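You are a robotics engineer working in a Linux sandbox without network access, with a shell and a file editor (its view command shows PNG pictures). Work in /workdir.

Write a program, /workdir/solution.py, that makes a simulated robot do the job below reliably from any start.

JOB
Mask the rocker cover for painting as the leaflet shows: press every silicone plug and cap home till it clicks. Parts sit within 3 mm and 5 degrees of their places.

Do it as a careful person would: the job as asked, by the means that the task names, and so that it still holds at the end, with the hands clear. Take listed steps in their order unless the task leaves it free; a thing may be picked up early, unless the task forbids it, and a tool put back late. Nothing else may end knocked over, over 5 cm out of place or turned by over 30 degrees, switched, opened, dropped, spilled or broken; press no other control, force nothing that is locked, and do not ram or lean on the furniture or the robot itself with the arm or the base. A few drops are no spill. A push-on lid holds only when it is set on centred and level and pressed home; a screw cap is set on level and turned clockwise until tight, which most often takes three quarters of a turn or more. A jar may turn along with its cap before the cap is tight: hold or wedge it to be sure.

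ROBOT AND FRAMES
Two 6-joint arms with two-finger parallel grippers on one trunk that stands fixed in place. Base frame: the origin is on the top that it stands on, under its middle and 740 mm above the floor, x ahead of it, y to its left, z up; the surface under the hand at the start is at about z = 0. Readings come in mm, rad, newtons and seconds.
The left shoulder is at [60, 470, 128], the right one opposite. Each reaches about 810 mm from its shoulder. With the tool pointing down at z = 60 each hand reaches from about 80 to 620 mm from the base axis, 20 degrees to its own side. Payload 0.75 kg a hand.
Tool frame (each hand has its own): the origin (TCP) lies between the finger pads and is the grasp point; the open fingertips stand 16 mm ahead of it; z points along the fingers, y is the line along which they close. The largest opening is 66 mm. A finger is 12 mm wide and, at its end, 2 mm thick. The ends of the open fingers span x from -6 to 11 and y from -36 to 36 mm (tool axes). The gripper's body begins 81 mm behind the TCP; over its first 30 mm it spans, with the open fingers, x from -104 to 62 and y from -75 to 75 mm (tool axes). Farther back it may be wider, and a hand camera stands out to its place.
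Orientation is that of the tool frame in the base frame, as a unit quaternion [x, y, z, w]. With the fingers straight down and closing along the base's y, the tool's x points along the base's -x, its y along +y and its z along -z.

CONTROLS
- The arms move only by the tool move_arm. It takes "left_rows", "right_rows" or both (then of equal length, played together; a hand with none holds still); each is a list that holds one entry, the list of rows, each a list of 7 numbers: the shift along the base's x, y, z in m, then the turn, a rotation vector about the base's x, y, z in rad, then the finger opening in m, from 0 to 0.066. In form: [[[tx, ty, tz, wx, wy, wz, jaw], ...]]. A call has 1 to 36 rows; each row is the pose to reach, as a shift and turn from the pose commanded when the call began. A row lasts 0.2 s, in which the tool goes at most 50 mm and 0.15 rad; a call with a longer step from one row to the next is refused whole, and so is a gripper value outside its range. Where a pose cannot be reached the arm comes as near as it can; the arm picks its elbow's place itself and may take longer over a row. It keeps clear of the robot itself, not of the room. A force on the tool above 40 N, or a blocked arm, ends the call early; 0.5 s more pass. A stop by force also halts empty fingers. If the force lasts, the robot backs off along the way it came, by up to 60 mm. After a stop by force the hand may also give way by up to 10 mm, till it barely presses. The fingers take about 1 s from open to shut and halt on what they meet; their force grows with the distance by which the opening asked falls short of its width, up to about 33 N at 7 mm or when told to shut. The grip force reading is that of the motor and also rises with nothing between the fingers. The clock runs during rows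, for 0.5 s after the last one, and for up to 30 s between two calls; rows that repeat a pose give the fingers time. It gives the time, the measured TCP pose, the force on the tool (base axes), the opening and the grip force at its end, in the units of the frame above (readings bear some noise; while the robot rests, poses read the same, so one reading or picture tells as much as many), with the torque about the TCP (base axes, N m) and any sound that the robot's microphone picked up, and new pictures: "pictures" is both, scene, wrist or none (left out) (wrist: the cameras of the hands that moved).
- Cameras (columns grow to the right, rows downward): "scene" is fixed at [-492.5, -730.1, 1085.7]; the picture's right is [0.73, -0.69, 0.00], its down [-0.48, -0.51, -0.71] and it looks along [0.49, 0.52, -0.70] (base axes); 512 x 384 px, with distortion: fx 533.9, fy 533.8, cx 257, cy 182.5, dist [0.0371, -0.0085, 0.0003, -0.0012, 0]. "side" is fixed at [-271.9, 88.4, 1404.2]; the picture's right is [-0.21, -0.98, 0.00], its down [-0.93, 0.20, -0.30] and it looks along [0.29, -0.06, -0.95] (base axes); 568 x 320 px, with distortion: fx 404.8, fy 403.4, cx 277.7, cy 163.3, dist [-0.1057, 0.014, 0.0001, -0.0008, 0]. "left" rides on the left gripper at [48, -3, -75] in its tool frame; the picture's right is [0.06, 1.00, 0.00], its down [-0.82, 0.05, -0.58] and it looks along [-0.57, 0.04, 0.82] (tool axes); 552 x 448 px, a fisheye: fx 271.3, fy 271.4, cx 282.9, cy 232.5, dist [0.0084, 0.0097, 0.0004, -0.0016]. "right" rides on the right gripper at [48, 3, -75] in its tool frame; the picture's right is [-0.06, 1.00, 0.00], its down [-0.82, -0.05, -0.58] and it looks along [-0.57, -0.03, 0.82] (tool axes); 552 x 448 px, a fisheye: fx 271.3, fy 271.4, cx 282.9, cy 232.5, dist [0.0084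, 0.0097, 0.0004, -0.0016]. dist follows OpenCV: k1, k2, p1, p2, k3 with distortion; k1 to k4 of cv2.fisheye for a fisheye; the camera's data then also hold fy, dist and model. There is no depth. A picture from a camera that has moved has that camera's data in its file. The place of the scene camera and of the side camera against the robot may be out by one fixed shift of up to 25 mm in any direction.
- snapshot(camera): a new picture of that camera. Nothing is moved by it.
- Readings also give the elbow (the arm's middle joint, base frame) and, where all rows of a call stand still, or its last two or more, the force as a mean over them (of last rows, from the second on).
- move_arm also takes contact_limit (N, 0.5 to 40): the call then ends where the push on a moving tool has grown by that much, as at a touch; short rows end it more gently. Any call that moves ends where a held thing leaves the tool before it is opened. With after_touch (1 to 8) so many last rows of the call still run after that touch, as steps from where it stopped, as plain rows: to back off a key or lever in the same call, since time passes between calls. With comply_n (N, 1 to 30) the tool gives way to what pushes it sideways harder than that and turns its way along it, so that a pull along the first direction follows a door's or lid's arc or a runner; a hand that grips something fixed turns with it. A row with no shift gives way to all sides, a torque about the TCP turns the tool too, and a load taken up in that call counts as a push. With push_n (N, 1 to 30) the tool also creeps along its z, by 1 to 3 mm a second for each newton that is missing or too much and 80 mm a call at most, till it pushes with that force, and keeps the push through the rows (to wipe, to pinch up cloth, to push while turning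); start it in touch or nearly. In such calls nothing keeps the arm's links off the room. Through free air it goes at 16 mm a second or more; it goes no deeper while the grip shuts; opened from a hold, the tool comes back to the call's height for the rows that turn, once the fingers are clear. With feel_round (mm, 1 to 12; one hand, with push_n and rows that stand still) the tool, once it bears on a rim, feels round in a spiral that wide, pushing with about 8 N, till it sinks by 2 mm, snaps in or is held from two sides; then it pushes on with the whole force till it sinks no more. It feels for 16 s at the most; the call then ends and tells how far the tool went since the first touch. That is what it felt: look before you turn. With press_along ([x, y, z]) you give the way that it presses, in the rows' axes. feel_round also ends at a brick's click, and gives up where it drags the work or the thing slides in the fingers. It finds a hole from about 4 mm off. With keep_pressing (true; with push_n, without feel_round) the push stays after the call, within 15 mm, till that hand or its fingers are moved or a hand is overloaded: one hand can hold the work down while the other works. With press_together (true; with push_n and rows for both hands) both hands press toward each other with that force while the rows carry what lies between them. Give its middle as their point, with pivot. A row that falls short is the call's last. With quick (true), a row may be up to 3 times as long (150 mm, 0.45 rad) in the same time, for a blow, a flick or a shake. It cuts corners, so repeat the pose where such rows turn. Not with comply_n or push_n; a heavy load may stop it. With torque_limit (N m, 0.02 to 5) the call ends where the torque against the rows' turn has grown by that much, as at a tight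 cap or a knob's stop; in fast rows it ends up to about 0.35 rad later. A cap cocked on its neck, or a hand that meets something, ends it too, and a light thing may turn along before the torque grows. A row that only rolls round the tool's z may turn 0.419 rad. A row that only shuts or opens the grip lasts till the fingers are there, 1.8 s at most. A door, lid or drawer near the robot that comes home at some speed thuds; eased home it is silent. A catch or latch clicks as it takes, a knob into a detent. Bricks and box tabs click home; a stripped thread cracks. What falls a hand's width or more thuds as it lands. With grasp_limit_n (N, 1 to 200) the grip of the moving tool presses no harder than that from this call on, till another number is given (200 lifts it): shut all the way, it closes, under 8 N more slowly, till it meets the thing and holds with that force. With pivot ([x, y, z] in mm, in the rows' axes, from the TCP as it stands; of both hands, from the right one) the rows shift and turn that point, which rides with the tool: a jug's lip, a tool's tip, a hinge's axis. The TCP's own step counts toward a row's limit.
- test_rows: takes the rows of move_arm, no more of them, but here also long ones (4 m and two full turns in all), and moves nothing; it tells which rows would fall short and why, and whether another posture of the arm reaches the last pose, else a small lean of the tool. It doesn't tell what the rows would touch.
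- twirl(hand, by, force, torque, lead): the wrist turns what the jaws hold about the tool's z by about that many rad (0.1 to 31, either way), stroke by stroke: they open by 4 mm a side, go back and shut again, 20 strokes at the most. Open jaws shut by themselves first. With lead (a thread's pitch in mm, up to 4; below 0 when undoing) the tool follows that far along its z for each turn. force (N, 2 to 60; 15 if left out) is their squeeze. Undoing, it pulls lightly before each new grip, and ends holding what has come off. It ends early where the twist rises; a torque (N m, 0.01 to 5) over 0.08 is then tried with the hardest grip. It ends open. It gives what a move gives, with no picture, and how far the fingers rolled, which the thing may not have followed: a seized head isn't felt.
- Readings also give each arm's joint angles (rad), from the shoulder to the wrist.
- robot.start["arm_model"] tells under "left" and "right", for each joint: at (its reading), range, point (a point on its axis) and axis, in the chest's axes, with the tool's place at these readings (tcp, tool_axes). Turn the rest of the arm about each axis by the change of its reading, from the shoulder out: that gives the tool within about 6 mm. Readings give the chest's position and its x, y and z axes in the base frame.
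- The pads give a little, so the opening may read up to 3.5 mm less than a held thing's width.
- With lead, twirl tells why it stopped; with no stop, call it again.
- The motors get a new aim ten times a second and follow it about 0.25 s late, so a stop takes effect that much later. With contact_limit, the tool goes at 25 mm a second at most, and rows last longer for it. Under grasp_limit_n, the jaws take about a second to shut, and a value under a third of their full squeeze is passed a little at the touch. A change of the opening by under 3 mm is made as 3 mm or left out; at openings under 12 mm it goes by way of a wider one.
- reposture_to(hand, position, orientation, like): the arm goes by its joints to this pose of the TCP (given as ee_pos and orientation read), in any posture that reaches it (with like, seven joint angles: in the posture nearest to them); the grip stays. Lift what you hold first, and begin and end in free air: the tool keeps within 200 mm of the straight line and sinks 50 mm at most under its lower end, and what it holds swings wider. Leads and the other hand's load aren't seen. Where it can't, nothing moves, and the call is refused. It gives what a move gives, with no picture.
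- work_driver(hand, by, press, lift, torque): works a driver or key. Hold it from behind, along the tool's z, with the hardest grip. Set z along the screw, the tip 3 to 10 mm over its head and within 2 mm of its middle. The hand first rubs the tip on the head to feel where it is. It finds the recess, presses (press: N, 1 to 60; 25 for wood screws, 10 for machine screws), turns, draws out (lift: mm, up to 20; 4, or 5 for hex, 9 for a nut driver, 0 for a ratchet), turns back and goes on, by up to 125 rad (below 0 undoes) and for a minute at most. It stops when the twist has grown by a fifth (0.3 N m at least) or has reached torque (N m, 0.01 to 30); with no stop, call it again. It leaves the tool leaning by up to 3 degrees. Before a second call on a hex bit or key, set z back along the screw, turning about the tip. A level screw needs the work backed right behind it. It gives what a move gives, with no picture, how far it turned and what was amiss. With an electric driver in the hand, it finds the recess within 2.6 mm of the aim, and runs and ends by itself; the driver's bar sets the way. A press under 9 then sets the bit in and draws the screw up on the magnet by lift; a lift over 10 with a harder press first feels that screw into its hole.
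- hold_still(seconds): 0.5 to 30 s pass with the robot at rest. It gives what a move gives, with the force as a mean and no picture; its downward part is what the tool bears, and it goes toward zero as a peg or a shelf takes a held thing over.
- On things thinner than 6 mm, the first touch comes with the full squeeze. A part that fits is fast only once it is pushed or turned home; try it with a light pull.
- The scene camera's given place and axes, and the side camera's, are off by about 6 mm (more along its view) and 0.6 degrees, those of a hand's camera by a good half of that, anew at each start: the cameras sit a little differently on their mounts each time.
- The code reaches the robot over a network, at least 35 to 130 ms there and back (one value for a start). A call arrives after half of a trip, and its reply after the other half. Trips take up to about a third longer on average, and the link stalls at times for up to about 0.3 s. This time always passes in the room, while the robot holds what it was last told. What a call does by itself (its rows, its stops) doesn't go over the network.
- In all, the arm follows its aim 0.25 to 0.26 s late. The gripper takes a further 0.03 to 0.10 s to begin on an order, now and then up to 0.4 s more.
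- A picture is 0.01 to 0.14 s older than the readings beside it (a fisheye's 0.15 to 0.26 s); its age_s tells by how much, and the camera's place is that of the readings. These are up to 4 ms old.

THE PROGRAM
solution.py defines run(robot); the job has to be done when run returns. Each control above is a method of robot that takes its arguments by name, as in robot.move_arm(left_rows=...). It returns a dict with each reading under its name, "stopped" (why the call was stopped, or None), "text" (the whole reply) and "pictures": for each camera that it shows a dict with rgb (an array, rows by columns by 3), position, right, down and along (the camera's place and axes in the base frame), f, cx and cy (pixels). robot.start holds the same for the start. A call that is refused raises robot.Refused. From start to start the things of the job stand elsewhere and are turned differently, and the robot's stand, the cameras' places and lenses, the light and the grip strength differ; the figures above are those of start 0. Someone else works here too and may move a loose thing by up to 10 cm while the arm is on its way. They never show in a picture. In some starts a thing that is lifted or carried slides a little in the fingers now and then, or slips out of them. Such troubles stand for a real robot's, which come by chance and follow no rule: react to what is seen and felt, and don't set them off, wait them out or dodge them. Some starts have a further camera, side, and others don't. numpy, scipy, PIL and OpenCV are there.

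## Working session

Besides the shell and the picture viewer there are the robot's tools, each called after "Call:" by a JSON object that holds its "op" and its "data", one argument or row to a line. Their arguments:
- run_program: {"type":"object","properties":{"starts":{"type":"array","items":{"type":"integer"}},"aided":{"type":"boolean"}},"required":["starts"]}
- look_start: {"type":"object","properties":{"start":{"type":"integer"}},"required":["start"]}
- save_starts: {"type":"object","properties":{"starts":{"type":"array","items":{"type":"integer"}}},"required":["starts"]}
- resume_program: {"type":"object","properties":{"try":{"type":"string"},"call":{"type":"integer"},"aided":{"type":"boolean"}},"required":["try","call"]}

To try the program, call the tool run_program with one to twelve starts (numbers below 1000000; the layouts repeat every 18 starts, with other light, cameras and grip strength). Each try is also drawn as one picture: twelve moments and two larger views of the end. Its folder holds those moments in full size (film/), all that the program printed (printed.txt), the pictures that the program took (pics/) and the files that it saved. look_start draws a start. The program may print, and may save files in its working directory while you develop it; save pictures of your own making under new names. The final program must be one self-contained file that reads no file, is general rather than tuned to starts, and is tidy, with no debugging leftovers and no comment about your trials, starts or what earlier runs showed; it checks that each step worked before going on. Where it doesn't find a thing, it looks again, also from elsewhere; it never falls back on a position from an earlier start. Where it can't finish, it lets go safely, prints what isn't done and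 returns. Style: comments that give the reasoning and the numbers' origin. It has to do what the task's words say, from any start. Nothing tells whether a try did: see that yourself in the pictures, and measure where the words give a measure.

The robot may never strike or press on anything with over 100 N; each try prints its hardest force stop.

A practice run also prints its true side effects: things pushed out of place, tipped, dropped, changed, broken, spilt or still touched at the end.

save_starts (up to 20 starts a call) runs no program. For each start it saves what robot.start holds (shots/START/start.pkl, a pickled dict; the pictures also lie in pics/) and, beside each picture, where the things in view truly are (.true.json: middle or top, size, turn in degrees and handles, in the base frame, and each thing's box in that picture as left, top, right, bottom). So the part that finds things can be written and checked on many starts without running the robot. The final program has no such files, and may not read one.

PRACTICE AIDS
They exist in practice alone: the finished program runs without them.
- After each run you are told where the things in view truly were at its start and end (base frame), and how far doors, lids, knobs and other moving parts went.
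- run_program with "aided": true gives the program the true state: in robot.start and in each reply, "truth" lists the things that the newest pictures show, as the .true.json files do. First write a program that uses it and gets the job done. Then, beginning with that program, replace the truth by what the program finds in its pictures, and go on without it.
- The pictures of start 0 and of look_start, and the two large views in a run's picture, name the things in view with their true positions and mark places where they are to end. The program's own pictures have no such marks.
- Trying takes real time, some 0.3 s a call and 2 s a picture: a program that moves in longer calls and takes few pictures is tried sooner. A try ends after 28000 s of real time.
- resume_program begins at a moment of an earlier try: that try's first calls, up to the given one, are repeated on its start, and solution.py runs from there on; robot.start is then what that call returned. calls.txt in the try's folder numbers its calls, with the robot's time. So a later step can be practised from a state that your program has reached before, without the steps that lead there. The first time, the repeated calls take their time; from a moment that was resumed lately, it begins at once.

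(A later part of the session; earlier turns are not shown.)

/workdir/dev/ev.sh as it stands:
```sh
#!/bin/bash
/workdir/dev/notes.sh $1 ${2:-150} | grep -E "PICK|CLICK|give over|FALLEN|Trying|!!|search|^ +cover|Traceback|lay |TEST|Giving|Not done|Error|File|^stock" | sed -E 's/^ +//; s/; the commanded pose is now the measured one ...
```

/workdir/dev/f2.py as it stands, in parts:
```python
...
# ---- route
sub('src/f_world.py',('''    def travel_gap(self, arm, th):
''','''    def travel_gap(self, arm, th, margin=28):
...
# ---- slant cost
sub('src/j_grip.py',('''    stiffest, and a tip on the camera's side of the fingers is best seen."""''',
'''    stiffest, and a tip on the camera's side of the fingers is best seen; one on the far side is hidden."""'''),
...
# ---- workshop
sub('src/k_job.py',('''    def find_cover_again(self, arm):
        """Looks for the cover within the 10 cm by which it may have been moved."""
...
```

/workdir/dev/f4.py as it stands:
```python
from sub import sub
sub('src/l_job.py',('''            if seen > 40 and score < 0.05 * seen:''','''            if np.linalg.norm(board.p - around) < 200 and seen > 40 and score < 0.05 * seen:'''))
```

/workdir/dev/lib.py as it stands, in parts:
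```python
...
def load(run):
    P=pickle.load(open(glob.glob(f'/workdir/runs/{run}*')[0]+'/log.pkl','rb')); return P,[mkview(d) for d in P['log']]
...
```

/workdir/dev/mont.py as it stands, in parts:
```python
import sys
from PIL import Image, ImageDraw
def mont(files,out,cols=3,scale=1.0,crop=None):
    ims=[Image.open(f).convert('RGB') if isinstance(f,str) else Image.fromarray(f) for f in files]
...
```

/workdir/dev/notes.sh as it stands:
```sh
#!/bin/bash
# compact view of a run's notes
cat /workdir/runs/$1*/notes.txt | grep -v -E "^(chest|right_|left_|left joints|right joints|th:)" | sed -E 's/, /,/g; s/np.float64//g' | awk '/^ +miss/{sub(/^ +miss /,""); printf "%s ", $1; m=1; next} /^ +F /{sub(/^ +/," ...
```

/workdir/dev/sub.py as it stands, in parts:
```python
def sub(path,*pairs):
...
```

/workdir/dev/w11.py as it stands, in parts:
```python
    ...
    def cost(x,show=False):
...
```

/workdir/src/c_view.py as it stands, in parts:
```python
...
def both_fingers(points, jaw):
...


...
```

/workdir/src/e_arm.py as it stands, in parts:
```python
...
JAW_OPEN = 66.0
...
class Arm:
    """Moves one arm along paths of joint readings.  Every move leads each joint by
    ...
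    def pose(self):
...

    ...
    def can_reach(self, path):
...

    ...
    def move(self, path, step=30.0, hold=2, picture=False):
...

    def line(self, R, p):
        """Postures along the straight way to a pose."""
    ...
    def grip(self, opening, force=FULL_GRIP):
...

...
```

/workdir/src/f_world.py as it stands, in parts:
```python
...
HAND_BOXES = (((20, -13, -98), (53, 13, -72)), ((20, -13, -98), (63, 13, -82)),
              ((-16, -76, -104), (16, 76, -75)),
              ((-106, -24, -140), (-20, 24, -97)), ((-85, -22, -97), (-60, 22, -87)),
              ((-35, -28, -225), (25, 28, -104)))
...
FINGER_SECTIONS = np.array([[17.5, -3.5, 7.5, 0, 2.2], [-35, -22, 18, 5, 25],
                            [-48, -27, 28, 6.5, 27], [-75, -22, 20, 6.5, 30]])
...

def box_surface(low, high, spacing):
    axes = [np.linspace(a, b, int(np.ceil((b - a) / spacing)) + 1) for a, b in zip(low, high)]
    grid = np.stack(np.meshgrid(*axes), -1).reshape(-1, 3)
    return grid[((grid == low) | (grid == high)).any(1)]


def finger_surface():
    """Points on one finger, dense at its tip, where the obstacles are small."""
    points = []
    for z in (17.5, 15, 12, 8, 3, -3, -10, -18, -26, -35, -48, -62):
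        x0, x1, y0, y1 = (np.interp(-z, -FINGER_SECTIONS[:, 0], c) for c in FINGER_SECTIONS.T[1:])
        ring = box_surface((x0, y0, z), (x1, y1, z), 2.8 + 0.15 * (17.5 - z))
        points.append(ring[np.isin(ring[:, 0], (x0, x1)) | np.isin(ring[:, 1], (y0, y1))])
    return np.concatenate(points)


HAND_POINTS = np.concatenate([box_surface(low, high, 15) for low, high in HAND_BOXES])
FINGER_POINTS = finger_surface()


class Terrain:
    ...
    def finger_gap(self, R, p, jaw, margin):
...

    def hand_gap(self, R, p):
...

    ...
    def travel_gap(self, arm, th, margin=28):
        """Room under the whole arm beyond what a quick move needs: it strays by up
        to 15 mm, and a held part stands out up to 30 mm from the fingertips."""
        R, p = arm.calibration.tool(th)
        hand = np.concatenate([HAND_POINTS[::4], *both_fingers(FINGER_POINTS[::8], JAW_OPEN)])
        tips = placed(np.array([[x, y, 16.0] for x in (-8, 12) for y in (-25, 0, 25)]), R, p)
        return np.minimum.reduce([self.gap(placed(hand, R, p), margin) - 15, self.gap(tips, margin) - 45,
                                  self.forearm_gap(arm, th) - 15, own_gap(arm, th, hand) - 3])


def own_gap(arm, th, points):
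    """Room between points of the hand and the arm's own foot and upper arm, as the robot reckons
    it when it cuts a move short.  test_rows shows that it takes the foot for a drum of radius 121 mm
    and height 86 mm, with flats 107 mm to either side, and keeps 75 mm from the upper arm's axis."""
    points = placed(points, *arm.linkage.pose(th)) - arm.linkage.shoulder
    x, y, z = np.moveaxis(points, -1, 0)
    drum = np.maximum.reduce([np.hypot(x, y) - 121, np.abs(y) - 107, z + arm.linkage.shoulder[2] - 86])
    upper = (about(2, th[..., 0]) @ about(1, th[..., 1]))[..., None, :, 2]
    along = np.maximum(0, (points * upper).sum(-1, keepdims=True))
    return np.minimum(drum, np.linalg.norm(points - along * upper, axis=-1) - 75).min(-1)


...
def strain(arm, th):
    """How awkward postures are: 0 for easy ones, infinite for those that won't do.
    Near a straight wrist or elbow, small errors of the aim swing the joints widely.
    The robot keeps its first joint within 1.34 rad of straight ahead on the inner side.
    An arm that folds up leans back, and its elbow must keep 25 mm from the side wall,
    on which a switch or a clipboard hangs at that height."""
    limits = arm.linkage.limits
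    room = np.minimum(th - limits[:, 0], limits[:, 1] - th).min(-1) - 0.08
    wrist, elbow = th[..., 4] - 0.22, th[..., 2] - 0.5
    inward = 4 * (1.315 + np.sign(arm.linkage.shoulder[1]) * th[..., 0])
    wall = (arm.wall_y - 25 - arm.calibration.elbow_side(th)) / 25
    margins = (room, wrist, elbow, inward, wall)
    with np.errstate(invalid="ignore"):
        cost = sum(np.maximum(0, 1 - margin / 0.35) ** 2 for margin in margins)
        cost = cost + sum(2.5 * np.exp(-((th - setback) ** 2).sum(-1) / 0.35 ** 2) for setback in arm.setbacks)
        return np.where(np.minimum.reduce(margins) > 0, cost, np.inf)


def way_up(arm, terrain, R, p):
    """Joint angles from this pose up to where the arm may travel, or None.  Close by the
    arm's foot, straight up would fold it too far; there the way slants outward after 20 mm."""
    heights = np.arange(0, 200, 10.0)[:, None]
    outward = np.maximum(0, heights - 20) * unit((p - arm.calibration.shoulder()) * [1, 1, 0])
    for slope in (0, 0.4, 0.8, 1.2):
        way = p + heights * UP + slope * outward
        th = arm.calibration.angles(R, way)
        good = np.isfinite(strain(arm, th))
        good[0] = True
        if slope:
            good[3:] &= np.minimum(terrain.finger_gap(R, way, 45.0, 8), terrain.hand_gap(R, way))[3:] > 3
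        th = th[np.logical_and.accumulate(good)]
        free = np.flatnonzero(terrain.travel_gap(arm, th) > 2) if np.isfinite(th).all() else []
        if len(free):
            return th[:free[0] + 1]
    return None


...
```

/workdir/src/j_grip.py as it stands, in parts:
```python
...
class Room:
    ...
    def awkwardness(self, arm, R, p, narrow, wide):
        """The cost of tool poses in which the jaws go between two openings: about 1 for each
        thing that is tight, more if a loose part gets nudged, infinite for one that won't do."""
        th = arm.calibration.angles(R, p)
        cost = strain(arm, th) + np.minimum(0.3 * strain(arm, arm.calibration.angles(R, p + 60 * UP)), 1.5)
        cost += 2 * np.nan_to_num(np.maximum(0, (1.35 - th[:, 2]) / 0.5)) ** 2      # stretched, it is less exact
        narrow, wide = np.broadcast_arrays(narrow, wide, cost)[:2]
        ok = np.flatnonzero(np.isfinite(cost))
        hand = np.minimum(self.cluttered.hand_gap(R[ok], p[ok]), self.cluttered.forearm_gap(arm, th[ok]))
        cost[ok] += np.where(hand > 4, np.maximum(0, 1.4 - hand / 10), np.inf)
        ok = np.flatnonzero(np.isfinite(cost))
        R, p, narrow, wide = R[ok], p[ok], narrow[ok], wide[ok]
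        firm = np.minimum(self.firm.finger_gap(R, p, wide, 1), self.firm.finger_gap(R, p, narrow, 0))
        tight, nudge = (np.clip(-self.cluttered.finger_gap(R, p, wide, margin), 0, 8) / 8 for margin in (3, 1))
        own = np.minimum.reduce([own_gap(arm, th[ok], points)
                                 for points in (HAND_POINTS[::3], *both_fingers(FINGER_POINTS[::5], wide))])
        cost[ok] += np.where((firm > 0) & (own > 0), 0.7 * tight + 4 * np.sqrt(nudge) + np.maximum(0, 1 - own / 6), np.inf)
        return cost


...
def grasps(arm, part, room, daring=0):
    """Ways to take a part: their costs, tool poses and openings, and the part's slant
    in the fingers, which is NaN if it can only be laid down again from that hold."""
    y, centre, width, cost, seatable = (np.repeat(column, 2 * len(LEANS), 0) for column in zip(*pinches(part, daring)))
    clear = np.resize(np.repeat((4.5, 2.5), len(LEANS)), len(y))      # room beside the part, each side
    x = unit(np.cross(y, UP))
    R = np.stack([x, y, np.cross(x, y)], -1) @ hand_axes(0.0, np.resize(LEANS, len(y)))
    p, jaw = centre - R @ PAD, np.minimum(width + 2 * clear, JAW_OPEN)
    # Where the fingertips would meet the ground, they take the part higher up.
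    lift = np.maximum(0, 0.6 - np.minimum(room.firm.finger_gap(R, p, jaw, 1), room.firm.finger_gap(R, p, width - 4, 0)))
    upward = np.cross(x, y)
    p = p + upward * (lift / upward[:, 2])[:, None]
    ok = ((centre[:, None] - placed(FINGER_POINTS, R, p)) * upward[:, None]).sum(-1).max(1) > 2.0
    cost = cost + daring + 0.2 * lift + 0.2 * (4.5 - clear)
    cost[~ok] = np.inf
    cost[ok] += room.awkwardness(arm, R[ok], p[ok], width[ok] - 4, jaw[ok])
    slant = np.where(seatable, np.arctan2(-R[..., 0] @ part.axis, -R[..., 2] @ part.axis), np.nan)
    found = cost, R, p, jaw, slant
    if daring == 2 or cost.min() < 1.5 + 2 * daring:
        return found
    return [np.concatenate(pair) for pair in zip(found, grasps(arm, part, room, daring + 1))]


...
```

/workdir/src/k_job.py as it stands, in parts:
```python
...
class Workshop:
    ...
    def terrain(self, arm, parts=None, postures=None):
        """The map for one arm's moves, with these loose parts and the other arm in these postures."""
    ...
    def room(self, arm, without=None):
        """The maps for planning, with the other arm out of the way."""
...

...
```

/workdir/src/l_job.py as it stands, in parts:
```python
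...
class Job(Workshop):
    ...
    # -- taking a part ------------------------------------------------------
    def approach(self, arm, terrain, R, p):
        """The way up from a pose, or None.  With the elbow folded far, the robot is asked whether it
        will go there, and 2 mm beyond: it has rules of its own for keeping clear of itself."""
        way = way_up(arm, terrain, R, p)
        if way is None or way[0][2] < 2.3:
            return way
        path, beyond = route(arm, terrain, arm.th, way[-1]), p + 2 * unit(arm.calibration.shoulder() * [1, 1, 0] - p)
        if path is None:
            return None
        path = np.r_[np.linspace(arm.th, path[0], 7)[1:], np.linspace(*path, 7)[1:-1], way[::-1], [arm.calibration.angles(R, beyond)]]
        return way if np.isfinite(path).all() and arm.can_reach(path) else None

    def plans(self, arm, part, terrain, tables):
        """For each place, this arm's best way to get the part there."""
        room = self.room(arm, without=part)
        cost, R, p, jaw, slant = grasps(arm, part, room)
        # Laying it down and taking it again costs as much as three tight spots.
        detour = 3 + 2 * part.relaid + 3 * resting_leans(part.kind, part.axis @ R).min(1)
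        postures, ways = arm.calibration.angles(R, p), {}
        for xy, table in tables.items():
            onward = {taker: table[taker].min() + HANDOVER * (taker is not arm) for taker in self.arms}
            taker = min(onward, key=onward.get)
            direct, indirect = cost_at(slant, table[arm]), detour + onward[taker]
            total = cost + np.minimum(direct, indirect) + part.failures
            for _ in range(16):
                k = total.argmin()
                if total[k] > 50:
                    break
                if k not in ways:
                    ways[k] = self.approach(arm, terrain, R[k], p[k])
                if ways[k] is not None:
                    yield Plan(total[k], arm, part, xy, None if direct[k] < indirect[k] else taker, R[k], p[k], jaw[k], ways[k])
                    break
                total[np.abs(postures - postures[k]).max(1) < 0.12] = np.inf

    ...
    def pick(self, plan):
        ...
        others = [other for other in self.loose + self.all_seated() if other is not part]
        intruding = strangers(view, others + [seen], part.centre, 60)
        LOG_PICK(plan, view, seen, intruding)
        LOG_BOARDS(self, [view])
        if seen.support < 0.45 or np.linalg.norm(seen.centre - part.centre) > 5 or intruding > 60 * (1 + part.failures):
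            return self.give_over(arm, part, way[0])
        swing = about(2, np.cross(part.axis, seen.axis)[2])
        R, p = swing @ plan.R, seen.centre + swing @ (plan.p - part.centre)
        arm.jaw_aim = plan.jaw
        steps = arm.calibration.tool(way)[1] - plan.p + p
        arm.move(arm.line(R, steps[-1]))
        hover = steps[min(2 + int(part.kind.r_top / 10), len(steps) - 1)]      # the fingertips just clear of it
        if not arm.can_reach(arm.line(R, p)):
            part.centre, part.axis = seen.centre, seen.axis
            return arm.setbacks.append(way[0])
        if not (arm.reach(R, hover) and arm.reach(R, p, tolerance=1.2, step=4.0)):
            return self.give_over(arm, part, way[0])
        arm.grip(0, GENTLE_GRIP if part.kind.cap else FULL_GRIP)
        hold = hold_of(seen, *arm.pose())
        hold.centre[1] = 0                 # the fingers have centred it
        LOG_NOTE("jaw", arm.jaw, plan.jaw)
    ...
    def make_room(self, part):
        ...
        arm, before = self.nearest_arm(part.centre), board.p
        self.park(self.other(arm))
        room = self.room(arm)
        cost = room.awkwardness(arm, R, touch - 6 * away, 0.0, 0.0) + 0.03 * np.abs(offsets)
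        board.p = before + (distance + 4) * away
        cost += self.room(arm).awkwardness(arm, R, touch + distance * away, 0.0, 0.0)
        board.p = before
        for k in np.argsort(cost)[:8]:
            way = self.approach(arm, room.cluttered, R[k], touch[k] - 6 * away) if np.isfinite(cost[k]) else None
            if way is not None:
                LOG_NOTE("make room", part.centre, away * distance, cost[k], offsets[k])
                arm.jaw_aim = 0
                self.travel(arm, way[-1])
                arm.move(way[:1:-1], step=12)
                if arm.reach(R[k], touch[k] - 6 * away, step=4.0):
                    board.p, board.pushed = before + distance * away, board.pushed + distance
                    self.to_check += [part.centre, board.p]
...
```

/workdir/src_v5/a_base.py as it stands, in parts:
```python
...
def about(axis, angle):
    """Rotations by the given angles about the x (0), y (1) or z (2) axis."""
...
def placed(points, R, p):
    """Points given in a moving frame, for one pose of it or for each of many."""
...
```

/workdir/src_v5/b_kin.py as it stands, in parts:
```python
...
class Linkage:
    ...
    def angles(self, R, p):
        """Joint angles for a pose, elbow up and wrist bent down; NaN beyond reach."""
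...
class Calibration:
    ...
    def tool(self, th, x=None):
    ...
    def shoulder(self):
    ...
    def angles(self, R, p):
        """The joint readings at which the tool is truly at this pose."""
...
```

```bash
cd /workdir; cat dev/o7.py dev/o8.py; cat dev/q6.py dev/lib2.py | head -120
```

```text
from lib2 import *
import re
TH=[];J=[];F=[];PREV=[]
for run,jaw in (('041',66.),('042',14.3)):
    start,out=pickle.load(open(f'/workdir/runs/{run}_start3/probe.pkl','rb'))
    for path,_,t in out:
        bad=[] if 'every row' in t else [int(x)-1 for x in re.search(r'short: row ([\d, ]+)',t)[1].split(',')]
        for i in range(6,len(path)):
            if path[i][0]>-1.1: TH.append(path[i]);J.append(jaw);F.append(i in bad);PREV.append(i-1 in bad)
TH,J,F,PREV=map(np.array,(TH,J,F,PREV)); pickle.dump((start,TH,J,F,PREV),open('own.pkl','wb'))
A=Arm(types.SimpleNamespace(start=start),'right'); L=A.linkage
m=J<20; TH,F=TH[m],F[m]
gh=own_gap(A,TH,HAND_POINTS); gf=np.minimum(*[own_gap(A,TH,p) for p in both_fingers(FINGER_POINTS,14.3)])
E=(-30,-10,-5,0,5,10,15,20,30,300)
for lo,hi in zip(E,E[1:]):
    m=(gf>=lo)&(gf<hi); print('%4d'%lo,' '.join('%.2f(%4d)'%(F[k].mean(),k.sum()) if k.any() else '     -    ' for a,b in zip(E,E[1:]) for k in [m&(gh>=a)&(gh<b)]))
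from lib2 import *
from scipy.optimize import minimize
start,TH,J,F,PREV=pickle.load(open('own.pkl','rb'))
A=Arm(types.SimpleNamespace(start=start),'right'); L=A.linkage
gh=own_gap(A,TH,HAND_POINTS); gf=np.where(J>20,*[np.minimum(*[own_gap(A,TH,p) for p in both_fingers(FINGER_POINTS,j)]) for j in (66.,14.3)])
m=(np.minimum(gh,gf)<30); print(F[~m].sum(),m.sum()); TH,J,F,gh,gf=TH[m],J[m],F[m],gh[m],gf[m]
R,p=L.pose(TH); p=p-L.shoulder
up=(about(2,TH[:,0])@about(1,TH[:,1]))[:,:,2]
def parts(pts):
    q=pts@np.swapaxes(R,1,2)+p[:,None] if pts.ndim==2 else np.einsum('nij,nkj->nki',R,pts)+p[:,None]
    x,y,z=np.moveaxis(q,-1,0); drum=np.maximum.reduce([np.hypot(x,y)-121,np.abs(y)-107,z+128-86])
    al=np.maximum(0,(q*up[:,None]).sum(-1,keepdims=True)); arm=np.linalg.norm(q-al*up[:,None],axis=-1)-75
    return q,drum,arm
groups=[box_surface(*b,15) for b in HAND_BOXES]+[np.concatenate(both_fingers(FINGER_POINTS[::2],J),1)]
G=[]
for n,pts in enumerate(groups):
    q,d,a=parts(pts); G+=[d.min(1),a.min(1)]
G=np.array(G); names=[f'{g}-{o}' for g in ('cam1','cam2','rail','brk1','brk2','wrist','fing') for o in ('drum','arm')]
def loss(x): g=(G-x[:,None]).min(0); return np.logaddexp(0,np.where(F,1,-1)*g/2).sum()
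r=minimize(loss,np.zeros(len(G)),method='Powell'); g=(G-r.x[:,None]).min(0); k=(G-r.x[:,None]).argmin(0)
print(r.fun,((g<0)!=F).sum())
for i,n in enumerate(names): print(n,'%.1f'%r.x[i],((k==i)&(g<0)).sum(),'missed fails',((k==i)&(g>3)&F).sum(),'false',((k==i)&(g<-3)&~F).sum())
for n,pts in ((6,groups[6]),(2,groups[2]),(1,groups[1]),(4,groups[4]),(3,groups[3])):
    q,d,a=parts(pts)
    for o,dd in enumerate((d,a)):
        ii=np.flatnonzero((k==2*n+o)&(g>4)&F)[::3][:10]
        for i in ii:
            j=dd[i].argmin(); print(names[2*n+o],'%.0f'%G[2*n+o,i],fm(q[i,j]+[0,0,128]),fm(pts[j] if pts.ndim==2 else pts[i,j]),np.round(TH[i,:3],2))
from lib2 import *
W,V=offline('039_start82',False); A=W.arms[0]; b=W.boards[0]; print(b.p,b.yaw,A.calibration.shoulder())
for c,ax in (([-33.7,362.2,5.8],[-0.96,0.25,0.14]),([-41,358,5.8],[-0.95,0.28,0.14])):
  W.loose=[]; W.take_stock(V[94:98] if c[0]<-40 else V[11:18],np.array(c),40); part=W.loose[0]; print(part.centre,part.axis)
  p0=b.p.copy()
  for sh in (0,8,15,22):
    b.p=p0-[0,sh,0]; room=W.room(A,without=part); cost,R,p,jaw,slant=grasps(A,part,room); k=cost.argmin()
    print(sh,'cost %.1f'%cost[k],'n<+1',(cost<cost[k]+1).sum(),'y',fm(R[k][:,1]),'z',fm(R[k][:,2]),'pad',fm(p[k]+R[k]@PAD-part.centre),'jaw %.0f'%jaw[k],np.round(A.calibration.angles(R[k],p[k]),2))
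  b.p=p0
import glob,pickle,sys,time,types
for _f in sorted(glob.glob('/workdir/src/[a-y]_*.py'))+['/workdir/dev/xl.py']: exec(compile(open(_f).read(),_f,'exec'))
from mont import mont
_s=open('/workdir/dev/lib.py').read(); exec(_s[_s.index('def mkview'):_s.index('import time,types')])
KN={k.name:k for k in KINDS}
RUNS=[f'018_start{s}' for s in (18,20,22,25,27,31,35)]
def offline(run,stock=True):
    P,V=load(run); W=Job(types.SimpleNamespace(start=P['start']))
    for A in W.arms:
        lk=A.linkage; A.calibration.__dict__.update(P['cal'][A.side]); A.calibration.linkage=lk; A.th=lk.angles(*W.home(A))
    for A,v0 in zip(W.arms,(V[1],V[0])): A.gains=white_balance(v0)
    for v in V: v.arm=W.arms[v.side=='right']; v.gains=v.arm.gains; v.contours={}; v.covariance=v.__dict__.get('covariance',CALIBRATED)
    n=max(i for i,v in enumerate(V[:45]) if all(u.side=='right' for u in V[i-9:i+1]) and i>12)+1 if len(V)>45 else len(V)
    W.views=V[:n]; W.corner=make_corner((400,W.arms[0].calibration.shoulder()[1]+110)); W.ev=P.get('ev')
    for b in W.boards: W.locate(b,W.views,(40,40),0.3)
    W.locate(W.leaflet,W.views,(70,150),0.3); W.corner.locate([V[1]],(90,120),0); W.arms[0].wall_y=W.corner.p[1]
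    if stock:
        for s,sd in (('left',1),('right',-1)): W.take_stock([v for v in W.views if v.side==s][-7:],np.array([20,sd*300.,15]),300)
    W.surveyed=True
    return W,V
```

```bash
cd /workdir; cat src/g_things.py src/h_parts.py src/i_look.py
```

```text
# ---------------------------------------------------------------------------
# The big things on the bench: their shapes, and how they are found
# ---------------------------------------------------------------------------
def edge_line(a, b, outward, count):
    return np.c_[np.linspace(a, b, count), np.tile(outward, (count, 1))]


def edge_frame(x, y, z):
    """The four upper edges of a plate with these half sizes, short of its corners."""
    return np.concatenate([edge_line((s * x, 8 - y, z), (s * x, y - 8, z), (s, 0, 0), 7) for s in (-1, 1)]
                          + [edge_line((8 - x, s * y, z), (x - 8, s * y, z), (0, s, 0), 7) for s in (-1, 1)])


class Thing:
    """Something that stands flat on the bench.  `solids` are convex bodies in its own
    frame; `edges` are points of its outline with their outward directions, and
    `contrast` is by how much it is warmer in colour than what lies beyond them."""

    def __init__(self, solids, edges, contrast, xy, plate=True):
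        self.shapes, self.edges, self.contrast, self.plate = solids, edges, contrast, plate
        self.p, self.yaw = np.r_[xy, 0.0], 0.0
        self.found = False
        self.pushed = 0            # how far the robot has pushed it on purpose

    @property
    def R(self):
        return about(2, self.yaw)

    def solids(self):
        return [placed(shape, self.R, self.p) for shape in self.shapes]

    def match(self, views, p, yaw, width):
        """For each pose, how well the outline shows in the views, and how much of it is in sight."""
        points = placed(self.edges[:, :3], about(2, yaw), p)
        outward = self.edges[:, 3:] @ about(2, -yaw)
        score = seen = 0
        for view in views:
            at = points.copy()
            if self.plate:         # a side that faces the camera ends at the bench
                at[..., 2] *= ((view.p - points) * outward).sum(-1) < 0
            aside = outward * (width + 1.7 * np.linalg.norm(view.p - self.p) / view.focal[0])      # the blur
            inner, outer = (view.sample(view.warmth, view.project(q), np.nan) for q in (at - aside, at + aside))
            fall = np.clip((inner - outer) / self.contrast, -0.5, 1)
            score = score + np.nansum(fall - 0.35, 1)
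            seen = seen + np.isfinite(fall).sum(1)
        return score, seen

    def locate(self, views, span, swing):
        """Searches `span` mm and `swing` rad round its last pose, from coarse to fine."""
        radius = np.linalg.norm(self.edges[:, :2], axis=1).max()
        best, span = np.r_[self.p[:2], self.yaw], np.r_[span, swing * radius]
        for step in (9.0, 3.0, 1.0):
            grid = np.meshgrid(*[np.arange(-(s // step), s // step + 1) * step for s in span])
            poses = best + np.stack(grid, -1).reshape(-1, 3) / [1, 1, radius]
            score, seen = self.match(views, poses * [1, 1, 0], poses[:, 2], 0.7 * step)
            best, span = poses[score.argmax()], np.minimum(span, 1.4 * step)
        self.quality = (score.max(), seen[score.argmax()])
        if score.max() < max(4, 0.15 * seen[score.argmax()]):
            return False
        self.p, self.yaw, self.found = best * [1, 1, 0], best[2], True
        return True


def make_cover():
    solids = [corners(-FLANGE * [1, 1, 0], FLANGE), corners(-DECK * [1, 1, 0], DECK)]
    solids += [circle((*xy, kind.z_mouth), kind.r_fit if kind.cap else kind.r_boss) for kind, xy in PLACES]
    return Thing(solids, edge_frame(*FLANGE), -0.1, (0, 0))


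def make_board(half_x, half_y, holders, z_holders, xy):
    """A 12 mm board with rings or pins (x, y, radius) that may hold parts."""
    solids = [corners((-half_x, -half_y, 0), (half_x, half_y, 12))]
    for x, y, r in holders:
        outer, inner = (circle((x, y, z_holders), radius) for radius in (r, r - 2.5))
        # A small part may lie within a wide ring, so that is mapped as a wall.
        solids += [outer] if r < 10 else [np.r_[outer[[k - 1, k]], inner[[k - 1, k]]] for k in range(len(outer))]
    return Thing(solids, edge_frame(half_x, half_y, 12), 0.07, xy)


def make_boards():
    """They are first looked for beside the cover's two ends."""
    rings = [(62, y, 8.5) for y in (-54, -18, 18, 54)] + [(5, 38, 15), (5, -32, 15), (-58, -32, 15), (-58, 38, 19)]
    pins = [(x, y, r) for x, r in ((55, 2.7), (5, 2.7), (-50, 5.5)) for y in (-27.5, 27.5)]
    return [make_board(90, 75, rings, 19, (0, 280)), make_board(85, 60, pins, 21, (0, -265))]


# The leaflet is an A3 card that leans back on a stand; its origin is the middle of its lower edge.
LEAFLET_FACE = np.array([[0, -210, 0], [0, 210, 0], [134, 210, 265], [134, -210, 265.0]])


def leaflet_steps(x, half_width):
    slope = LEAFLET_FACE[2, 0] / LEAFLET_FACE[2, 2]
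    return [corners((x + slope * z, -half_width, 0), (200, half_width, z + 9)) for z in range(0, 265, 9)]


def make_leaflet():
    a, b, c, d = LEAFLET_FACE
    edges = np.concatenate([edge_line(0.97 * a, 0.97 * b, (-1, 0, 0), 15),
                            edge_line(0.95 * a + 0.05 * d, 0.5 * (a + d), (0, -1, 0), 5),
                            edge_line(0.95 * b + 0.05 * c, 0.5 * (b + c), (0, 1, 0), 5)])
    return Thing(leaflet_steps(-3, 218), edges, -0.06, (160, 0), plate=False)


def make_corner(xy):
    """The corner of the room, in which the bench stands."""
    solids = [corners((0, -1400, 0), (200, 200, 2000)), corners((-1000, 0, 0), (200, 200, 2000))]
    edges = np.concatenate([edge_line((0, -250, 0), (0, -30, 0), (-1, 0, 0), 12),
                            edge_line((-480, 0, 0), (-30, 0, 0), (0, -1, 0), 24)])
    return Thing(solids, edges, -0.05, xy, plate=False)
# ---------------------------------------------------------------------------
# The plugs and caps: found by colour, and measured by their outlines
# ---------------------------------------------------------------------------
@dataclass(eq=False)
class Part:
    kind: Kind
    centre: np.ndarray
    axis: np.ndarray               # from the tip to the top; UP once it is seated
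    support: float = 0.0           # the share of its outline that the pictures bore out
    failures: int = 0              # how often it could not be taken
    relaid: int = 0                # how often it was laid down again
    tries: int = 0                 # how often it was brought to a place
    tamps: int = 0                 # how often it was pushed on with the fingertips
    end_seen: bool = False         # whether a close look has told a cap's open end

    def at(self, height):
        """The point on its axis this far from the tip."""
        return self.centre + (height - self.kind.length / 2) * self.axis

    def outline(self):
        kind = self.kind
        ring = circle((0, 0, 0), 1.008, 20)[:, :2] @ np.array(across(self.axis))
        profile = ((0, kind.r_tip), (kind.length - kind.chamfer, kind.r_top), (kind.length, kind.r_top - kind.chamfer))
        return np.concatenate([self.at(height) + radius * ring for height, radius in profile])

    def distance(self, points):
        """Roughly how far points lie outside it."""
        along = (points - self.centre) @ self.axis
        aside = np.linalg.norm(points - self.centre - along[..., None] * self.axis, axis=-1)
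        radius = np.interp(along / self.kind.length, (-0.5, 0.5), (self.kind.r_tip, self.kind.r_top))
        return np.maximum(np.abs(along) - self.kind.length / 2, aside - radius)

    def moved(self, R, p):
        return replace(self, centre=R @ self.centre + p, axis=R @ self.axis)


def at_rest(part, ground, angle=0.07, height=2.5):
    """Pictures leave a part's tilt and height open by a few degrees and a millimetre.  If
    it is that near to standing or lying on level ground, then that is what it does."""
    kind, rise = part.kind, np.arcsin(np.clip(part.axis[2], -1, 1))
    for rest in (np.pi / 2, -np.pi / 2, np.arctan2(kind.r_top - kind.r_tip, kind.length)):
        if abs(rise - rest) < angle:
            part = replace(part, axis=np.r_[unit(part.axis[:2]) * np.cos(rest), np.sin(rest)])
    above = part.outline()[:, 2].min() - np.median(ground.height(part.outline()))
    return replace(part, centre=part.centre - above * UP) if abs(above) < height else part


def silhouette(outline, eye):
    """The corners of a convex body's outline as seen from the eye, relative to the eye."""
    local = outline - eye
    ahead = unit(local.mean(0))
    flat = local @ np.array(across(ahead)).T / (local @ ahead)[:, None]
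    return local[cv2.convexHull(flat.astype(np.float32), returnPoints=False)[:, 0]]


def outline_errors(part, outline, eye, rays, outward):
    """How far (mm) each ray passes outside the part, the direction in which it does,
    the point of the part that it grazes, and whether the two outlines run alike there."""
    a = silhouette(outline, eye)
    b = np.roll(a, -1, 0)
    normals = unit(np.cross(a, b))
    normals *= -np.sign(normals @ (part.centre - eye))[:, None]
    side = (rays @ normals.T).argmax(1)
    a, b, normals = a[side], b[side], normals[side]
    off_a, off_b = (v - rays * (v * rays).sum(1)[:, None] for v in (a, b))
    t = (off_a * (off_a - off_b)).sum(1) / (((off_a - off_b) ** 2).sum(1) + 1e-9)
    grazed = a + np.clip(t, 0, 1)[:, None] * (b - a)
    errors = (rays * normals).sum(1) * np.linalg.norm(grazed, axis=1)
    return errors, normals, grazed + eye, (outward * normals).sum(1) > 0.75


def fit_part(guess, views, reach=6.0, spread=(20.0, 1.0), steps=8):
    """Moves the guess onto the outlines in the views; `reach` is how far off it may be,
    and `spread` (mm, rad) how firmly it is held to.  Each view may be a little off, too.
    Errors inward count least, as whatever hides a part makes its outline smaller."""
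    part = replace(guess)
    size = np.hypot(part.kind.length / 2, part.kind.r_top) + 1.5 * reach
    data = []
    for view in views:
        rays, outward = view.contour(part.kind)
        near = rays @ unit(part.centre - view.p) > np.cos(size / np.linalg.norm(part.centre - view.p))
        data.append((rays[near], outward[near], np.linalg.norm(part.centre - view.p) / view.focal[0]))
    x = np.zeros(6 + 3 * len(views))
    prior = np.linalg.inv(block_diag(np.diag(np.repeat(spread, 3) ** 2), *[view.doubt(part.centre) for view in views]))
    matched = np.zeros(len(views))
    for scale in np.geomspace(reach, 0.4, steps):
        normal, pull, outline = prior.copy(), prior @ x, part.outline()
        for k, (view, (rays, outward, pixel)) in enumerate(zip(views, data)):
            if len(rays) > 5:
                own = 6 + 3 * k + np.arange(3)
                errors, normals, grazed, alike = outline_errors(part, outline, view.p + x[own], rays, outward)
                width = max(scale, 0.6 * pixel) * np.where(errors < 0, 0.7, 1.0)
                weight = alike / (1 + (errors / width) ** 2) ** 2 / (pixel + 0.5 * scale) ** 2
                jac = np.c_[-normals, np.cross(normals, grazed - part.centre), normals]
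                columns = np.r_[np.arange(6), own]
                normal[np.ix_(columns, columns)] += jac.T @ (jac * weight[:, None])
                pull[columns] += jac.T @ (weight * errors)
                matched[k] = (alike * np.exp(-(errors / (0.9 * pixel + 0.2)) ** 2)).sum() * 1.1 * pixel
        normal[3:6, 3:6] += 1e4 * np.outer(part.axis, part.axis)       # its roll is of no account
        step = -np.linalg.solve(normal, pull)
        x += step
        part.centre, part.axis = part.centre + step[:3], turn(step[3:6]) @ part.axis
    part.covariance = np.linalg.inv(normal)[:6, :6]
    lengths = np.array([visible_outline(part, view) for view in views])
    part.supports = np.minimum(1, matched / (lengths + 8))
    part.support = np.minimum(matched, lengths).sum() / (lengths.sum() + 8)
    return part


def visible_outline(part, view):
    """The length in mm of the part's outline that no finger hides."""
    a = silhouette(part.outline(), view.p)
    b = np.roll(a, -1, 0)
    points = (a + np.array([0.15, 0.5, 0.85])[:, None, None] * (b - a)).reshape(-1, 3)
    shown = view.shows(points + view.p).reshape(3, -1).mean(0)
    return (shown * np.linalg.norm(np.cross(unit(a), b), axis=1)).sum()


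def end_in_view(cap, view):
    """Whether the end of a cap that faces the camera is the open one; None if it can't be
    told.  The closed end is a face that is even to 10 %.  The open one is uneven, or,
    seen from straight ahead, under half as bright within its rim as on it."""
    sign = np.sign(cap.axis @ (view.p - cap.centre))
    end = cap.centre + sign * cap.kind.length / 2 * cap.axis
    ring = circle((0, 0, 0), cap.kind.r_top, 16)[:, :2] @ np.array(across(cap.axis))
    rings = end + np.array([0.15, 0.35, 0.55, 0.62, 0.72, 0.82])[:, None, None] * ring
    if not view.shows(rings[2]).all():
        return None
    values = view.sample(view.smooth, view.project(rings))[..., np.argmax(cap.kind.tint)]
    darkness = np.percentile(values[:2], 25) / np.percentile(values[3:].max(0), 25)
    unevenness = values[:3].std() / values[:3].mean()
    LOG_END(cap, view, sign, darkness, unevenness)
    if darkness < 0.55 or unevenness > 0.2:
        return True
    return False if darkness > 0.7 and unevenness < 0.13 else None


def strangers(view, known, around, radius):
    """The area (mm2) of coloured patches near a point that no known part accounts for."""
    mask = np.zeros_like(view.hidden)
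    for part in known:
        if np.linalg.norm(part.centre - around) < radius + 90:
            view.paint(mask, silhouette(part.outline(), view.p)[::2] + view.p)
    mask = (view.colours > 0) & (cv2.dilate(mask, np.ones((13, 13), np.uint8)) == 0)
    rows, cols = np.nonzero(cv2.morphologyEx(mask.astype(np.uint8), cv2.MORPH_OPEN, np.ones((5, 5), np.uint8)))
    near = np.linalg.norm(view.on_plane(np.c_[cols, rows], around[2]) - around, axis=1) < radius
    return near.sum() * (np.linalg.norm(view.p - around) / view.focal[0]) ** 2


def coloured_cells(kind, views, ground, around, radius):
    """Cells of 3 mm, at resting height above the ground, that show this kind's colour
    in some view; and for each view, whether it speaks for or against each cell.
    It says nothing of a cell behind a finger, another part or the ground."""
    label = KINDS.index(kind) + 1
    cells = [np.array([around + 5 * UP]) / 3]
    for view in views:
        rows, cols = np.nonzero(view.colours[::2, ::2] == label)
        rays = view.rays(2.0 * np.c_[cols, rows])
        rays = rays[rays[:, 2] < -0.2]
        points = view.p + rays * ((np.arange(3, 85, 3.0)[:, None] - view.p[2]) / rays[:, 2])[..., None]
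        above = points[..., 2] - ground.height(points)
        near = np.linalg.norm((points - around)[..., :2], axis=-1) < radius
        cells.append(np.round(points[near & (above > 0) & (above < 38)] / 3))
    cells = 3 * np.unique(np.concatenate(cells), axis=0)[:30000]
    colours = np.array([view.sample(view.colours, view.project(cells)) for view in views])
    clear = np.array([view.shows(cells) & in_sight(ground, view.p, cells) for view in views])
    return cells, colours == label, (colours == 0) & clear


def find_parts(kind, views, ground, around, radius, known=()):
    """The parts of one kind, other than the known ones, within `radius` mm of a point."""
    every, votes, against = coloured_cells(kind, views, ground, around, radius)
    axes = np.r_[circle((0, 0, 0), 1.0, 8), [UP, -UP]]

    def explain(part):
        for view, vote in zip(views, votes):
            mask = np.zeros_like(view.hidden)
            view.paint(mask, silhouette(part.outline(), view.p)[::2] + view.p)
            vote &= view.sample(cv2.dilate(mask, np.ones((7, 7), np.uint8)), view.project(every)) == 0

    parts = []
    for part in known:
        if part.kind is kind:
            explain(part)
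    for _ in range(2 * len(kind.places) + 4):
        cells = every[(votes.sum(0) >= 2) & (votes.sum(0) >= 2.3 * against.sum(0))]
        if len(cells) < 12:
            break
        tree = cKDTree(cells)
        densest = cells[tree.query_ball_point(cells, kind.length / 2, return_length=True).argmax()]
        lump = cells[tree.query_ball_point(densest, 0.75 * kind.length)]
        middle = lump.mean(0)
        showing = sorted((v for v in views if v.shows(middle[None])[0]), key=lambda v: np.linalg.norm(v.p - middle))[:6]
        # A lump may be two parts that touch, so its sides are tried as well as its middle.
        spreads, directions = np.linalg.eigh(np.cov(lump.T) if len(lump) > 3 else np.eye(3))
        seeds = [middle] + [middle + s * np.sqrt(spreads[k]) * directions[:, k] for k in (2, 1) for s in (-1, 1)]
        best = Part(kind, middle, UP)
        for seed in seeds if len(showing) >= 2 else ():
            fits = [fit_part(Part(kind, seed, axis), showing[:4], 8.0) for axis in axes]
            fit = max(fits, key=lambda f: f.support)
            fits = [fit_part(Part(kind, fit.centre, s * fit.axis), showing, 3.0) for s in (1, -1)]
            best = max(fits + [best], key=lambda f: f.support)
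            if best.support > 0.68:
                break
        apart = all(part.distance(best.centre) > 0.5 * kind.r_tip for part in [*known, *parts])
        LOG_FIND(best, len(lump), apart)
        if best.support > 0.42 and apart and best.outline()[:, 2].min() > -5:
            parts.append(best)
            explain(best)
        votes[:, np.linalg.norm(every - densest, axis=1) < 0.3 * kind.length] = False
    return parts
# ---------------------------------------------------------------------------
# Choosing where to look from
# ---------------------------------------------------------------------------
def in_sight(terrain, eyes, targets):
    """For each eye and target, whether the line between them clears what stands about."""
    rays = unit(eyes[..., None, :] - targets)
    points = targets[:, None] + rays[..., None, :] * np.array([8, 15, 25, 40, 60, 85, 120.0])[:, None]
    return terrain.gap(points, 0) > 0


def viewpoints(arm, terrain, targets, nearest, farthest, random):
    """Clear postures in which the hand's camera faces the targets.  Returns them,
    the camera's places, and which targets each has in the part of the picture that
    the open fingers leave free: a band before their tips, and the gap between them."""
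    n = 3000
    R = hand_axes(random.uniform(-np.pi, np.pi, n), random.uniform(-0.7, 1.1, n))
    ray = unit(np.c_[-np.tan(random.uniform(0.05, 0.6, n)), random.uniform(-0.25, 0.25, n), np.ones(n)])
    eyes = targets[random.integers(len(targets), size=n)] - apply(R, ray) * random.uniform(nearest, farthest, (n, 1))
    th = arm.calibration.angles(R, eyes - R @ arm.calibration.mount[1])
    good = np.flatnonzero(strain(arm, th) < 0.6)
    good = good[terrain.travel_gap(arm, th[good]) > 0]
    local = unit(targets - eyes[good, None]) @ R[good]
    bearing, aside = np.arctan2(-local[..., 0], local[..., 2]), np.abs(local[..., 1])
    return th[good], eyes[good], (bearing > -0.1) & np.where(bearing < 0.38, aside < 0.62, (bearing < 0.9) & (aside < 0.24))


def sight_information(eyes, targets, shown):
    """What a picture tells about each target's place: much across the line of sight
    and nothing along it, falling with the square of the distance (1 at 200 mm)."""
    rays = eyes[..., None, :] - targets
    weight = shown * 200.0 ** 2 / (rays ** 2).sum(-1)
    rays = unit(rays)
    return weight[..., None, None] * (np.eye(3) - rays[..., :, None] * rays[..., None, :])


def steep_enough(eyes, targets):
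    """From under 35 degrees, parts hide one another; the worth of a view rises up to 55."""
    return np.clip((unit(eyes[..., None, :] - targets)[..., 2] - 0.55) / 0.27, 0, 1)
```

```bash
cd /workdir; cp -r src src_v6; cd dev; cat sub.py; cat > /tmp/ed1.py <<'EOF'
from sub import sub
sub('src/f_world.py',
('''def box_surface(low, high, spacing):
    axes = [np.linspace(a, b, int(np.ceil((b - a) / spacing)) + 1) for a, b in zip(low, high)]
    grid = np.stack(np.meshgrid(*axes), -1).reshape(-1, 3)
    return grid[((grid == low) | (grid == high)).any(1)]


def finger_surface():
    """Points on one finger, dense at its tip, where the obstacles are small."""
    points = []
    for z in (17.5, 15, 12, 8, 3, -3, -10, -18, -26, -35, -48, -62):
        x0, x1, y0, y1 = (np.interp(-z, -FINGER_SECTIONS[:, 0], c) for c in FINGER_SECTIONS.T[1:])
        ring = box_surface((x0, y0, z), (x1, y1, z), 2.8 + 0.15 * (17.5 - z))
        points.append(ring[np.isin(ring[:, 0], (x0, x1)) | np.isin(ring[:, 1], (y0, y1))])
    return np.concatenate(points)


HAND_POINTS = np.concatenate([box_surface(low, high, 15) for low, high in HAND_BOXES])
FINGER_POINTS = finger_surface()
''','''def box_points(low, high, spacing, faces):
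    """Points of a box that lie on so many of its faces: 1 gives its surface, 2 its edges."""
    axes = [np.linspace(a, b, int(np.ceil((b - a) / spacing)) + 1) for a, b in zip(low, high)]
    grid = np.stack(np.meshgrid(*axes), -1).reshape(-1, 3)
    return grid[((grid == low) | (grid == high)).sum(1) >= faces]


def finger_points(faces):
    """The same for one finger, dense at its tip, where the obstacles are small."""
    points = []
    for z in (17.5, 15, 12, 8, 3, -3, -10, -18, -26, -35, -48, -62):
        x0, x1, y0, y1 = (np.interp(-z, -FINGER_SECTIONS[:, 0], c) for c in FINGER_SECTIONS.T[1:])
        points.append(box_points((x0, y0, z), (x1, y1, z), 2.8 + 0.15 * (17.5 - z), faces + 1))
    return np.concatenate(points)


HAND_POINTS = np.concatenate([box_points(low, high, 15, 1) for low, high in HAND_BOXES])
HAND_EDGES = np.concatenate([box_points(low, high, 24, 2) for low, high in HAND_BOXES])
FINGER_POINTS, FINGER_EDGES = finger_points(1), finger_points(2)
'''),
('''        hand = np.concatenate([HAND_POINTS[::4], *both_fingers(FINGER_POINTS[::8], JAW_OPEN)])
''','''        hand = np.concatenate([HAND_EDGES, *both_fingers(FINGER_EDGES, JAW_OPEN)])
'''),
('own_gap(arm, th, hand) - 3])','own_gap(arm, th, JAW_OPEN) - 6])'),
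('''def own_gap(arm, th, points):
    """Room between points of the hand and the arm's own foot and upper arm, as the robot reckons
    it when it cuts a move short.  test_rows shows that it takes the foot for a drum of radius 121 mm
    and height 86 mm, with flats 107 mm to either side, and keeps 75 mm from the upper arm's axis."""
    points = placed(points, *arm.linkage.pose(th)) - arm.linkage.shoulder
    x, y, z = np.moveaxis(points, -1, 0)
    drum = np.maximum.reduce([np.hypot(x, y) - 121, np.abs(y) - 107, z + arm.linkage.shoulder[2] - 86])
    upper = (about(2, th[..., 0]) @ about(1, th[..., 1]))[..., None, :, 2]
    along = np.maximum(0, (points * upper).sum(-1, keepdims=True))
    return np.minimum(drum, np.linalg.norm(points - along * upper, axis=-1) - 75).min(-1)
''','''def own_gap(arm, th, jaw):
    """Room between the hand and the arm's own foot, as the robot reckons it when it cuts a
    move short.  By test_rows, it takes the foot for a drum of radius 121 mm and height
    90 mm, with flats 107 mm to either side."""
    R, p = arm.linkage.pose(th)
    gaps = []
    for points in (HAND_EDGES, *both_fingers(FINGER_EDGES, jaw)):
        x, y, z = np.moveaxis(placed(points, R, p - arm.linkage.shoulder * [1, 1, 0]), -1, 0)
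        gaps.append(np.maximum.reduce([np.hypot(x, y) - 121, np.abs(y) - 107, z - 90]).min(-1))
    return np.minimum.reduce(gaps)
'''),
('''    The robot keeps its first joint within 1.34 rad of straight ahead on the inner side.
''','''    By test_rows, the robot keeps its first joint within 1.34 rad inward and 1.12 rad outward.
'''),
('''    inward = 4 * (1.315 + np.sign(arm.linkage.shoulder[1]) * th[..., 0])
''','''    swing = 4 * (1.21 - np.abs(np.sign(arm.linkage.shoulder[1]) * th[..., 0] + 0.11))
'''),
('margins = (room, wrist, elbow, inward, wall)','margins = (room, wrist, elbow, swing, wall)'),
('''def way_up(arm, terrain, R, p):''','''def way_up(arm, terrain, R, p, jaw=45.0):'''),
('''        good = np.isfinite(strain(arm, th))
        good[0] = True
        if slope:
            good[3:] &= np.minimum(terrain.finger_gap(R, way, 45.0, 8), terrain.hand_gap(R, way))[3:] > 3
''','''        own = own_gap(arm, th, jaw)
        good = np.isfinite(strain(arm, th)) & (own > min(own[0] - 1, 8))
        good[0] = True
        if slope:
            good[3:] &= np.minimum(terrain.finger_gap(R, way, jaw, 8), terrain.hand_gap(R, way))[3:] > 3
'''))
sub('src/j_grip.py',
('''        own = np.minimum.reduce([own_gap(arm, th[ok], points)
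                                 for points in (HAND_POINTS[::3], *both_fingers(FINGER_POINTS[::5], wide))])
        cost[ok] += np.where((firm > 0) & (own > 0), 0.7 * tight + 4 * np.sqrt(nudge) + np.maximum(0, 1 - own / 6), np.inf)
''','''        own = own_gap(arm, th[ok], wide)
        cost[ok] += np.where((firm > 0) & (own > -1), 0.7 * tight + 4 * np.sqrt(nudge) + np.maximum(0, 1.5 - own / 7), np.inf)
'''),
('if daring == 2 or cost.min() < 1.5 + 2 * daring:','if daring == 2 or cost.min() + part.failures < 1.5 + 2 * daring:'))
sub('src/l_job.py',
('''    def approach(self, arm, terrain, R, p):''','''    def approach(self, arm, terrain, R, p, jaw):'''),
('''        will go there, and 2 mm beyond: it has rules of its own for keeping clear of itself."""
        way = way_up(arm, terrain, R, p)
''','''        will go there, and 2 mm beyond.  It answers for the fingers as they stand, so these are set first."""
        way = way_up(arm, terrain, R, p, jaw)
'''),
('''        if path is None:
            return None
        path = np.r_''','''        if path is None:
            return None
        if abs(arm.jaw_aim - jaw) > 3:
            arm.grip(jaw)
        path = np.r_'''),
('self.approach(arm, terrain, R[k], p[k])','self.approach(arm, terrain, R[k], p[k], jaw[k])'),
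('self.approach(arm, room.cluttered, R[k], touch[k] - 6 * away)','self.approach(arm, room.cluttered, R[k], touch[k] - 6 * away, 0.0)'),
('''        arm.jaw_aim = plan.jaw
        steps = arm.calibration.tool(way)[1] - plan.p + p
        arm.move(arm.line(R, steps[-1]))
''','''        steps = arm.calibration.tool(way)[1] - plan.p + p
        arm.grip(plan.jaw)
        arm.move(arm.line(R, steps[-1]))
'''),
('''        if not arm.can_reach(arm.line(R, p)):''','''        if not arm.can_reach(arm.calibration.angles(R, steps[::-1])):'''))
sub('src/k_job.py',('way = way_up(arm, terrain, R, p)\n','way = way_up(arm, terrain, R, p, max(arm.jaw, 20))\n'))
EOF
python /tmp/ed1.py 2>&1 || PYTHONPATH=. python /tmp/ed1.py; grep -n "box_surface\|def both_fingers" -A6 ../src/c_view.py | head -30
```

```text
def sub(path,*pairs):
    path='/workdir/'+path; s=open(path).read()
    for a,b in pairs:
        assert s.count(a)==1,(path,a,s.count(a))
        s=s.replace(a,b)
    open(path,'w').write(s)
Traceback (most recent call last):
  File "/tmp/ed1.py", line 1, in <module>
    from sub import sub
ModuleNotFoundError: No module named 'sub'
19:def both_fingers(points, jaw):
20-    shifted = points + np.multiply.outer(jaw, [[0, 0.5, 0]])
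21-    return shifted, shifted * [1, -1, 1]
22-
23-
24-class View:
25-    """A fisheye picture with the pose (R, p) from which it was taken."""
```

```bash
cd /workdir/dev; cat > o9.py <<'EOF'
from lib2 import *
print(len(HAND_POINTS),len(HAND_EDGES),len(FINGER_POINTS),len(FINGER_EDGES))
start,TH,J,F,PREV=pickle.load(open('own.pkl','rb'))
A=Arm(types.SimpleNamespace(start=start),'right')
g=own_gap(A,TH,J)
E=(-300,-20,-10,-5,-1,2,4,6,8,10,15,20,300)
for lo,hi in zip(E,E[1:]):
    m=(g>=lo)&(g<hi); print(lo,hi,m.sum(),'%.3f'%F[m].mean())
EOF
python o9.py; ./ev.sh 040_start106 170 | grep -v TEST | tail -32
```

```text
504 164 142 48
-300 -20 554 1.000
-20 -10 1649 0.971
-10 -5 1465 0.733
-5 -1 1343 0.343
-1 2 1070 0.127
2 4 742 0.082
4 6 767 0.046
6 8 764 0.041
8 10 744 0.030
10 15 2086 0.014
15 20 1997 0.007
20 300 14130 0.001
PICK blu t752 v84 cost 1.0 [100.4,402.4,5.8] az0.14 -> (-48,-120) l - lean -35 sup 0.83 d [-0.0,0.1,-0.8] str 0 => ok
PICK ora t832 v93 cost 2.1 [74.0,-291.9,21.2] az0.00 -> (48,-130) r - lean -35 sup 0.90 d [0.1,0.3,-0.4] str 0 => ok
PICK ora t899 v100 cost 4.3 [-22.5,-351.5,9.2] az0.00 -> (48,-85) r r lean -35 sup 0.91 d [0.3,0.4,-0.1] str 0
lay right 0.0 0.39 [ 259.35 -369.3     9.17] [0.39 0.92 0.  ]
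PICK ora t954 v104 cost 0.4 [257.4,-371.8,9.2] az0.00 -> (48,-85) r - lean -40 sup 0.88 d [-0.9,0.2,-1.5] str 0 => ok
PICK gre t1037 v117 cost 3.1 [29.0,-240.5,17.9] az0.00 -> (48,-35) r r lean -5 sup 0.90 d [-0.5,2.3,0.7] str 0
lay right 0.0 0.71 [ 221.61 -427.06    5.95] [ 0.66 -0.75  0.  ]
PICK gre t1099 v121 cost 0.7 [219.9,-427.3,5.9] az0.00 -> (50,122) r - lean -40 sup 0.90 d [-0.7,0.4,-0.1] str 0 => ok
PICK gre t1157 v126 cost 3.3 [-112.4,-273.8,5.9] az0.00 -> (48,-35) r r lean 20 sup 0.89 d [0.2,-0.3,0.6] str 0
PICK gre t1170 v127 cost 3.1 [112.5,-218.8,5.9] az0.00 -> (48,45) r r lean 0 sup 0.84 d [-0.9,-0.9,-0.2] str 0
lay right 0.02 0.73 [ 155.06 -372.85    5.95] [0.5  0.86 0.  ]
PICK gre t1220 v131 cost 0.7 [154.7,-373.2,5.9] az0.00 -> (48,45) r - lean -40 sup 0.90 d [0.3,-0.2,-0.3] str 0 => ok
PICK gre t1296 v140 cost 3.6 [-112.2,-274.0,5.9] az0.00 -> (4,134) r r lean -20 sup 0.89 d [0.3,1.1,1.0] str 0
PICK gre t1304 v141 cost 3.6 [15.5,-308.8,17.9] az0.00 -> (48,-35) r r lean -40 sup 0.90 d [-0.5,2.5,0.8] str 0
lay right 0.08 0.79 [ 233.41 -411.98    5.95] [-0.31 -0.95  0.  ]
PICK gre t1353 v145 cost 0.7 [231.9,-411.3,5.9] az0.00 -> (48,-35) r - lean -40 sup 0.90 d [1.0,0.6,0.1] str 0 => ok
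PICK gre t1421 v150 cost 5.4 [-111.9,-273.0,5.9] az0.00 -> (4,134) r r lean -15 sup 0.88 d [0.3,0.1,1.1] str 0
search [  -1. -265.    0.]
search [ -70. -210.    0.]
search [ 110. -210.    0.]
search [ -70. -390.    0.]
search [ 110. -390.    0.]
search [ 260. -330.    0.]
search [-70.   0.   0.]
search [110.   0.   0.]
search [-70. 210.   0.]
search [110. 210.   0.]
search [260. 330.   0.]
search [-70. 390.   0.]
search [110. 390.   0.]
Giving up: no green is to be found.
Not done: 1 of 4 of the greens.
```

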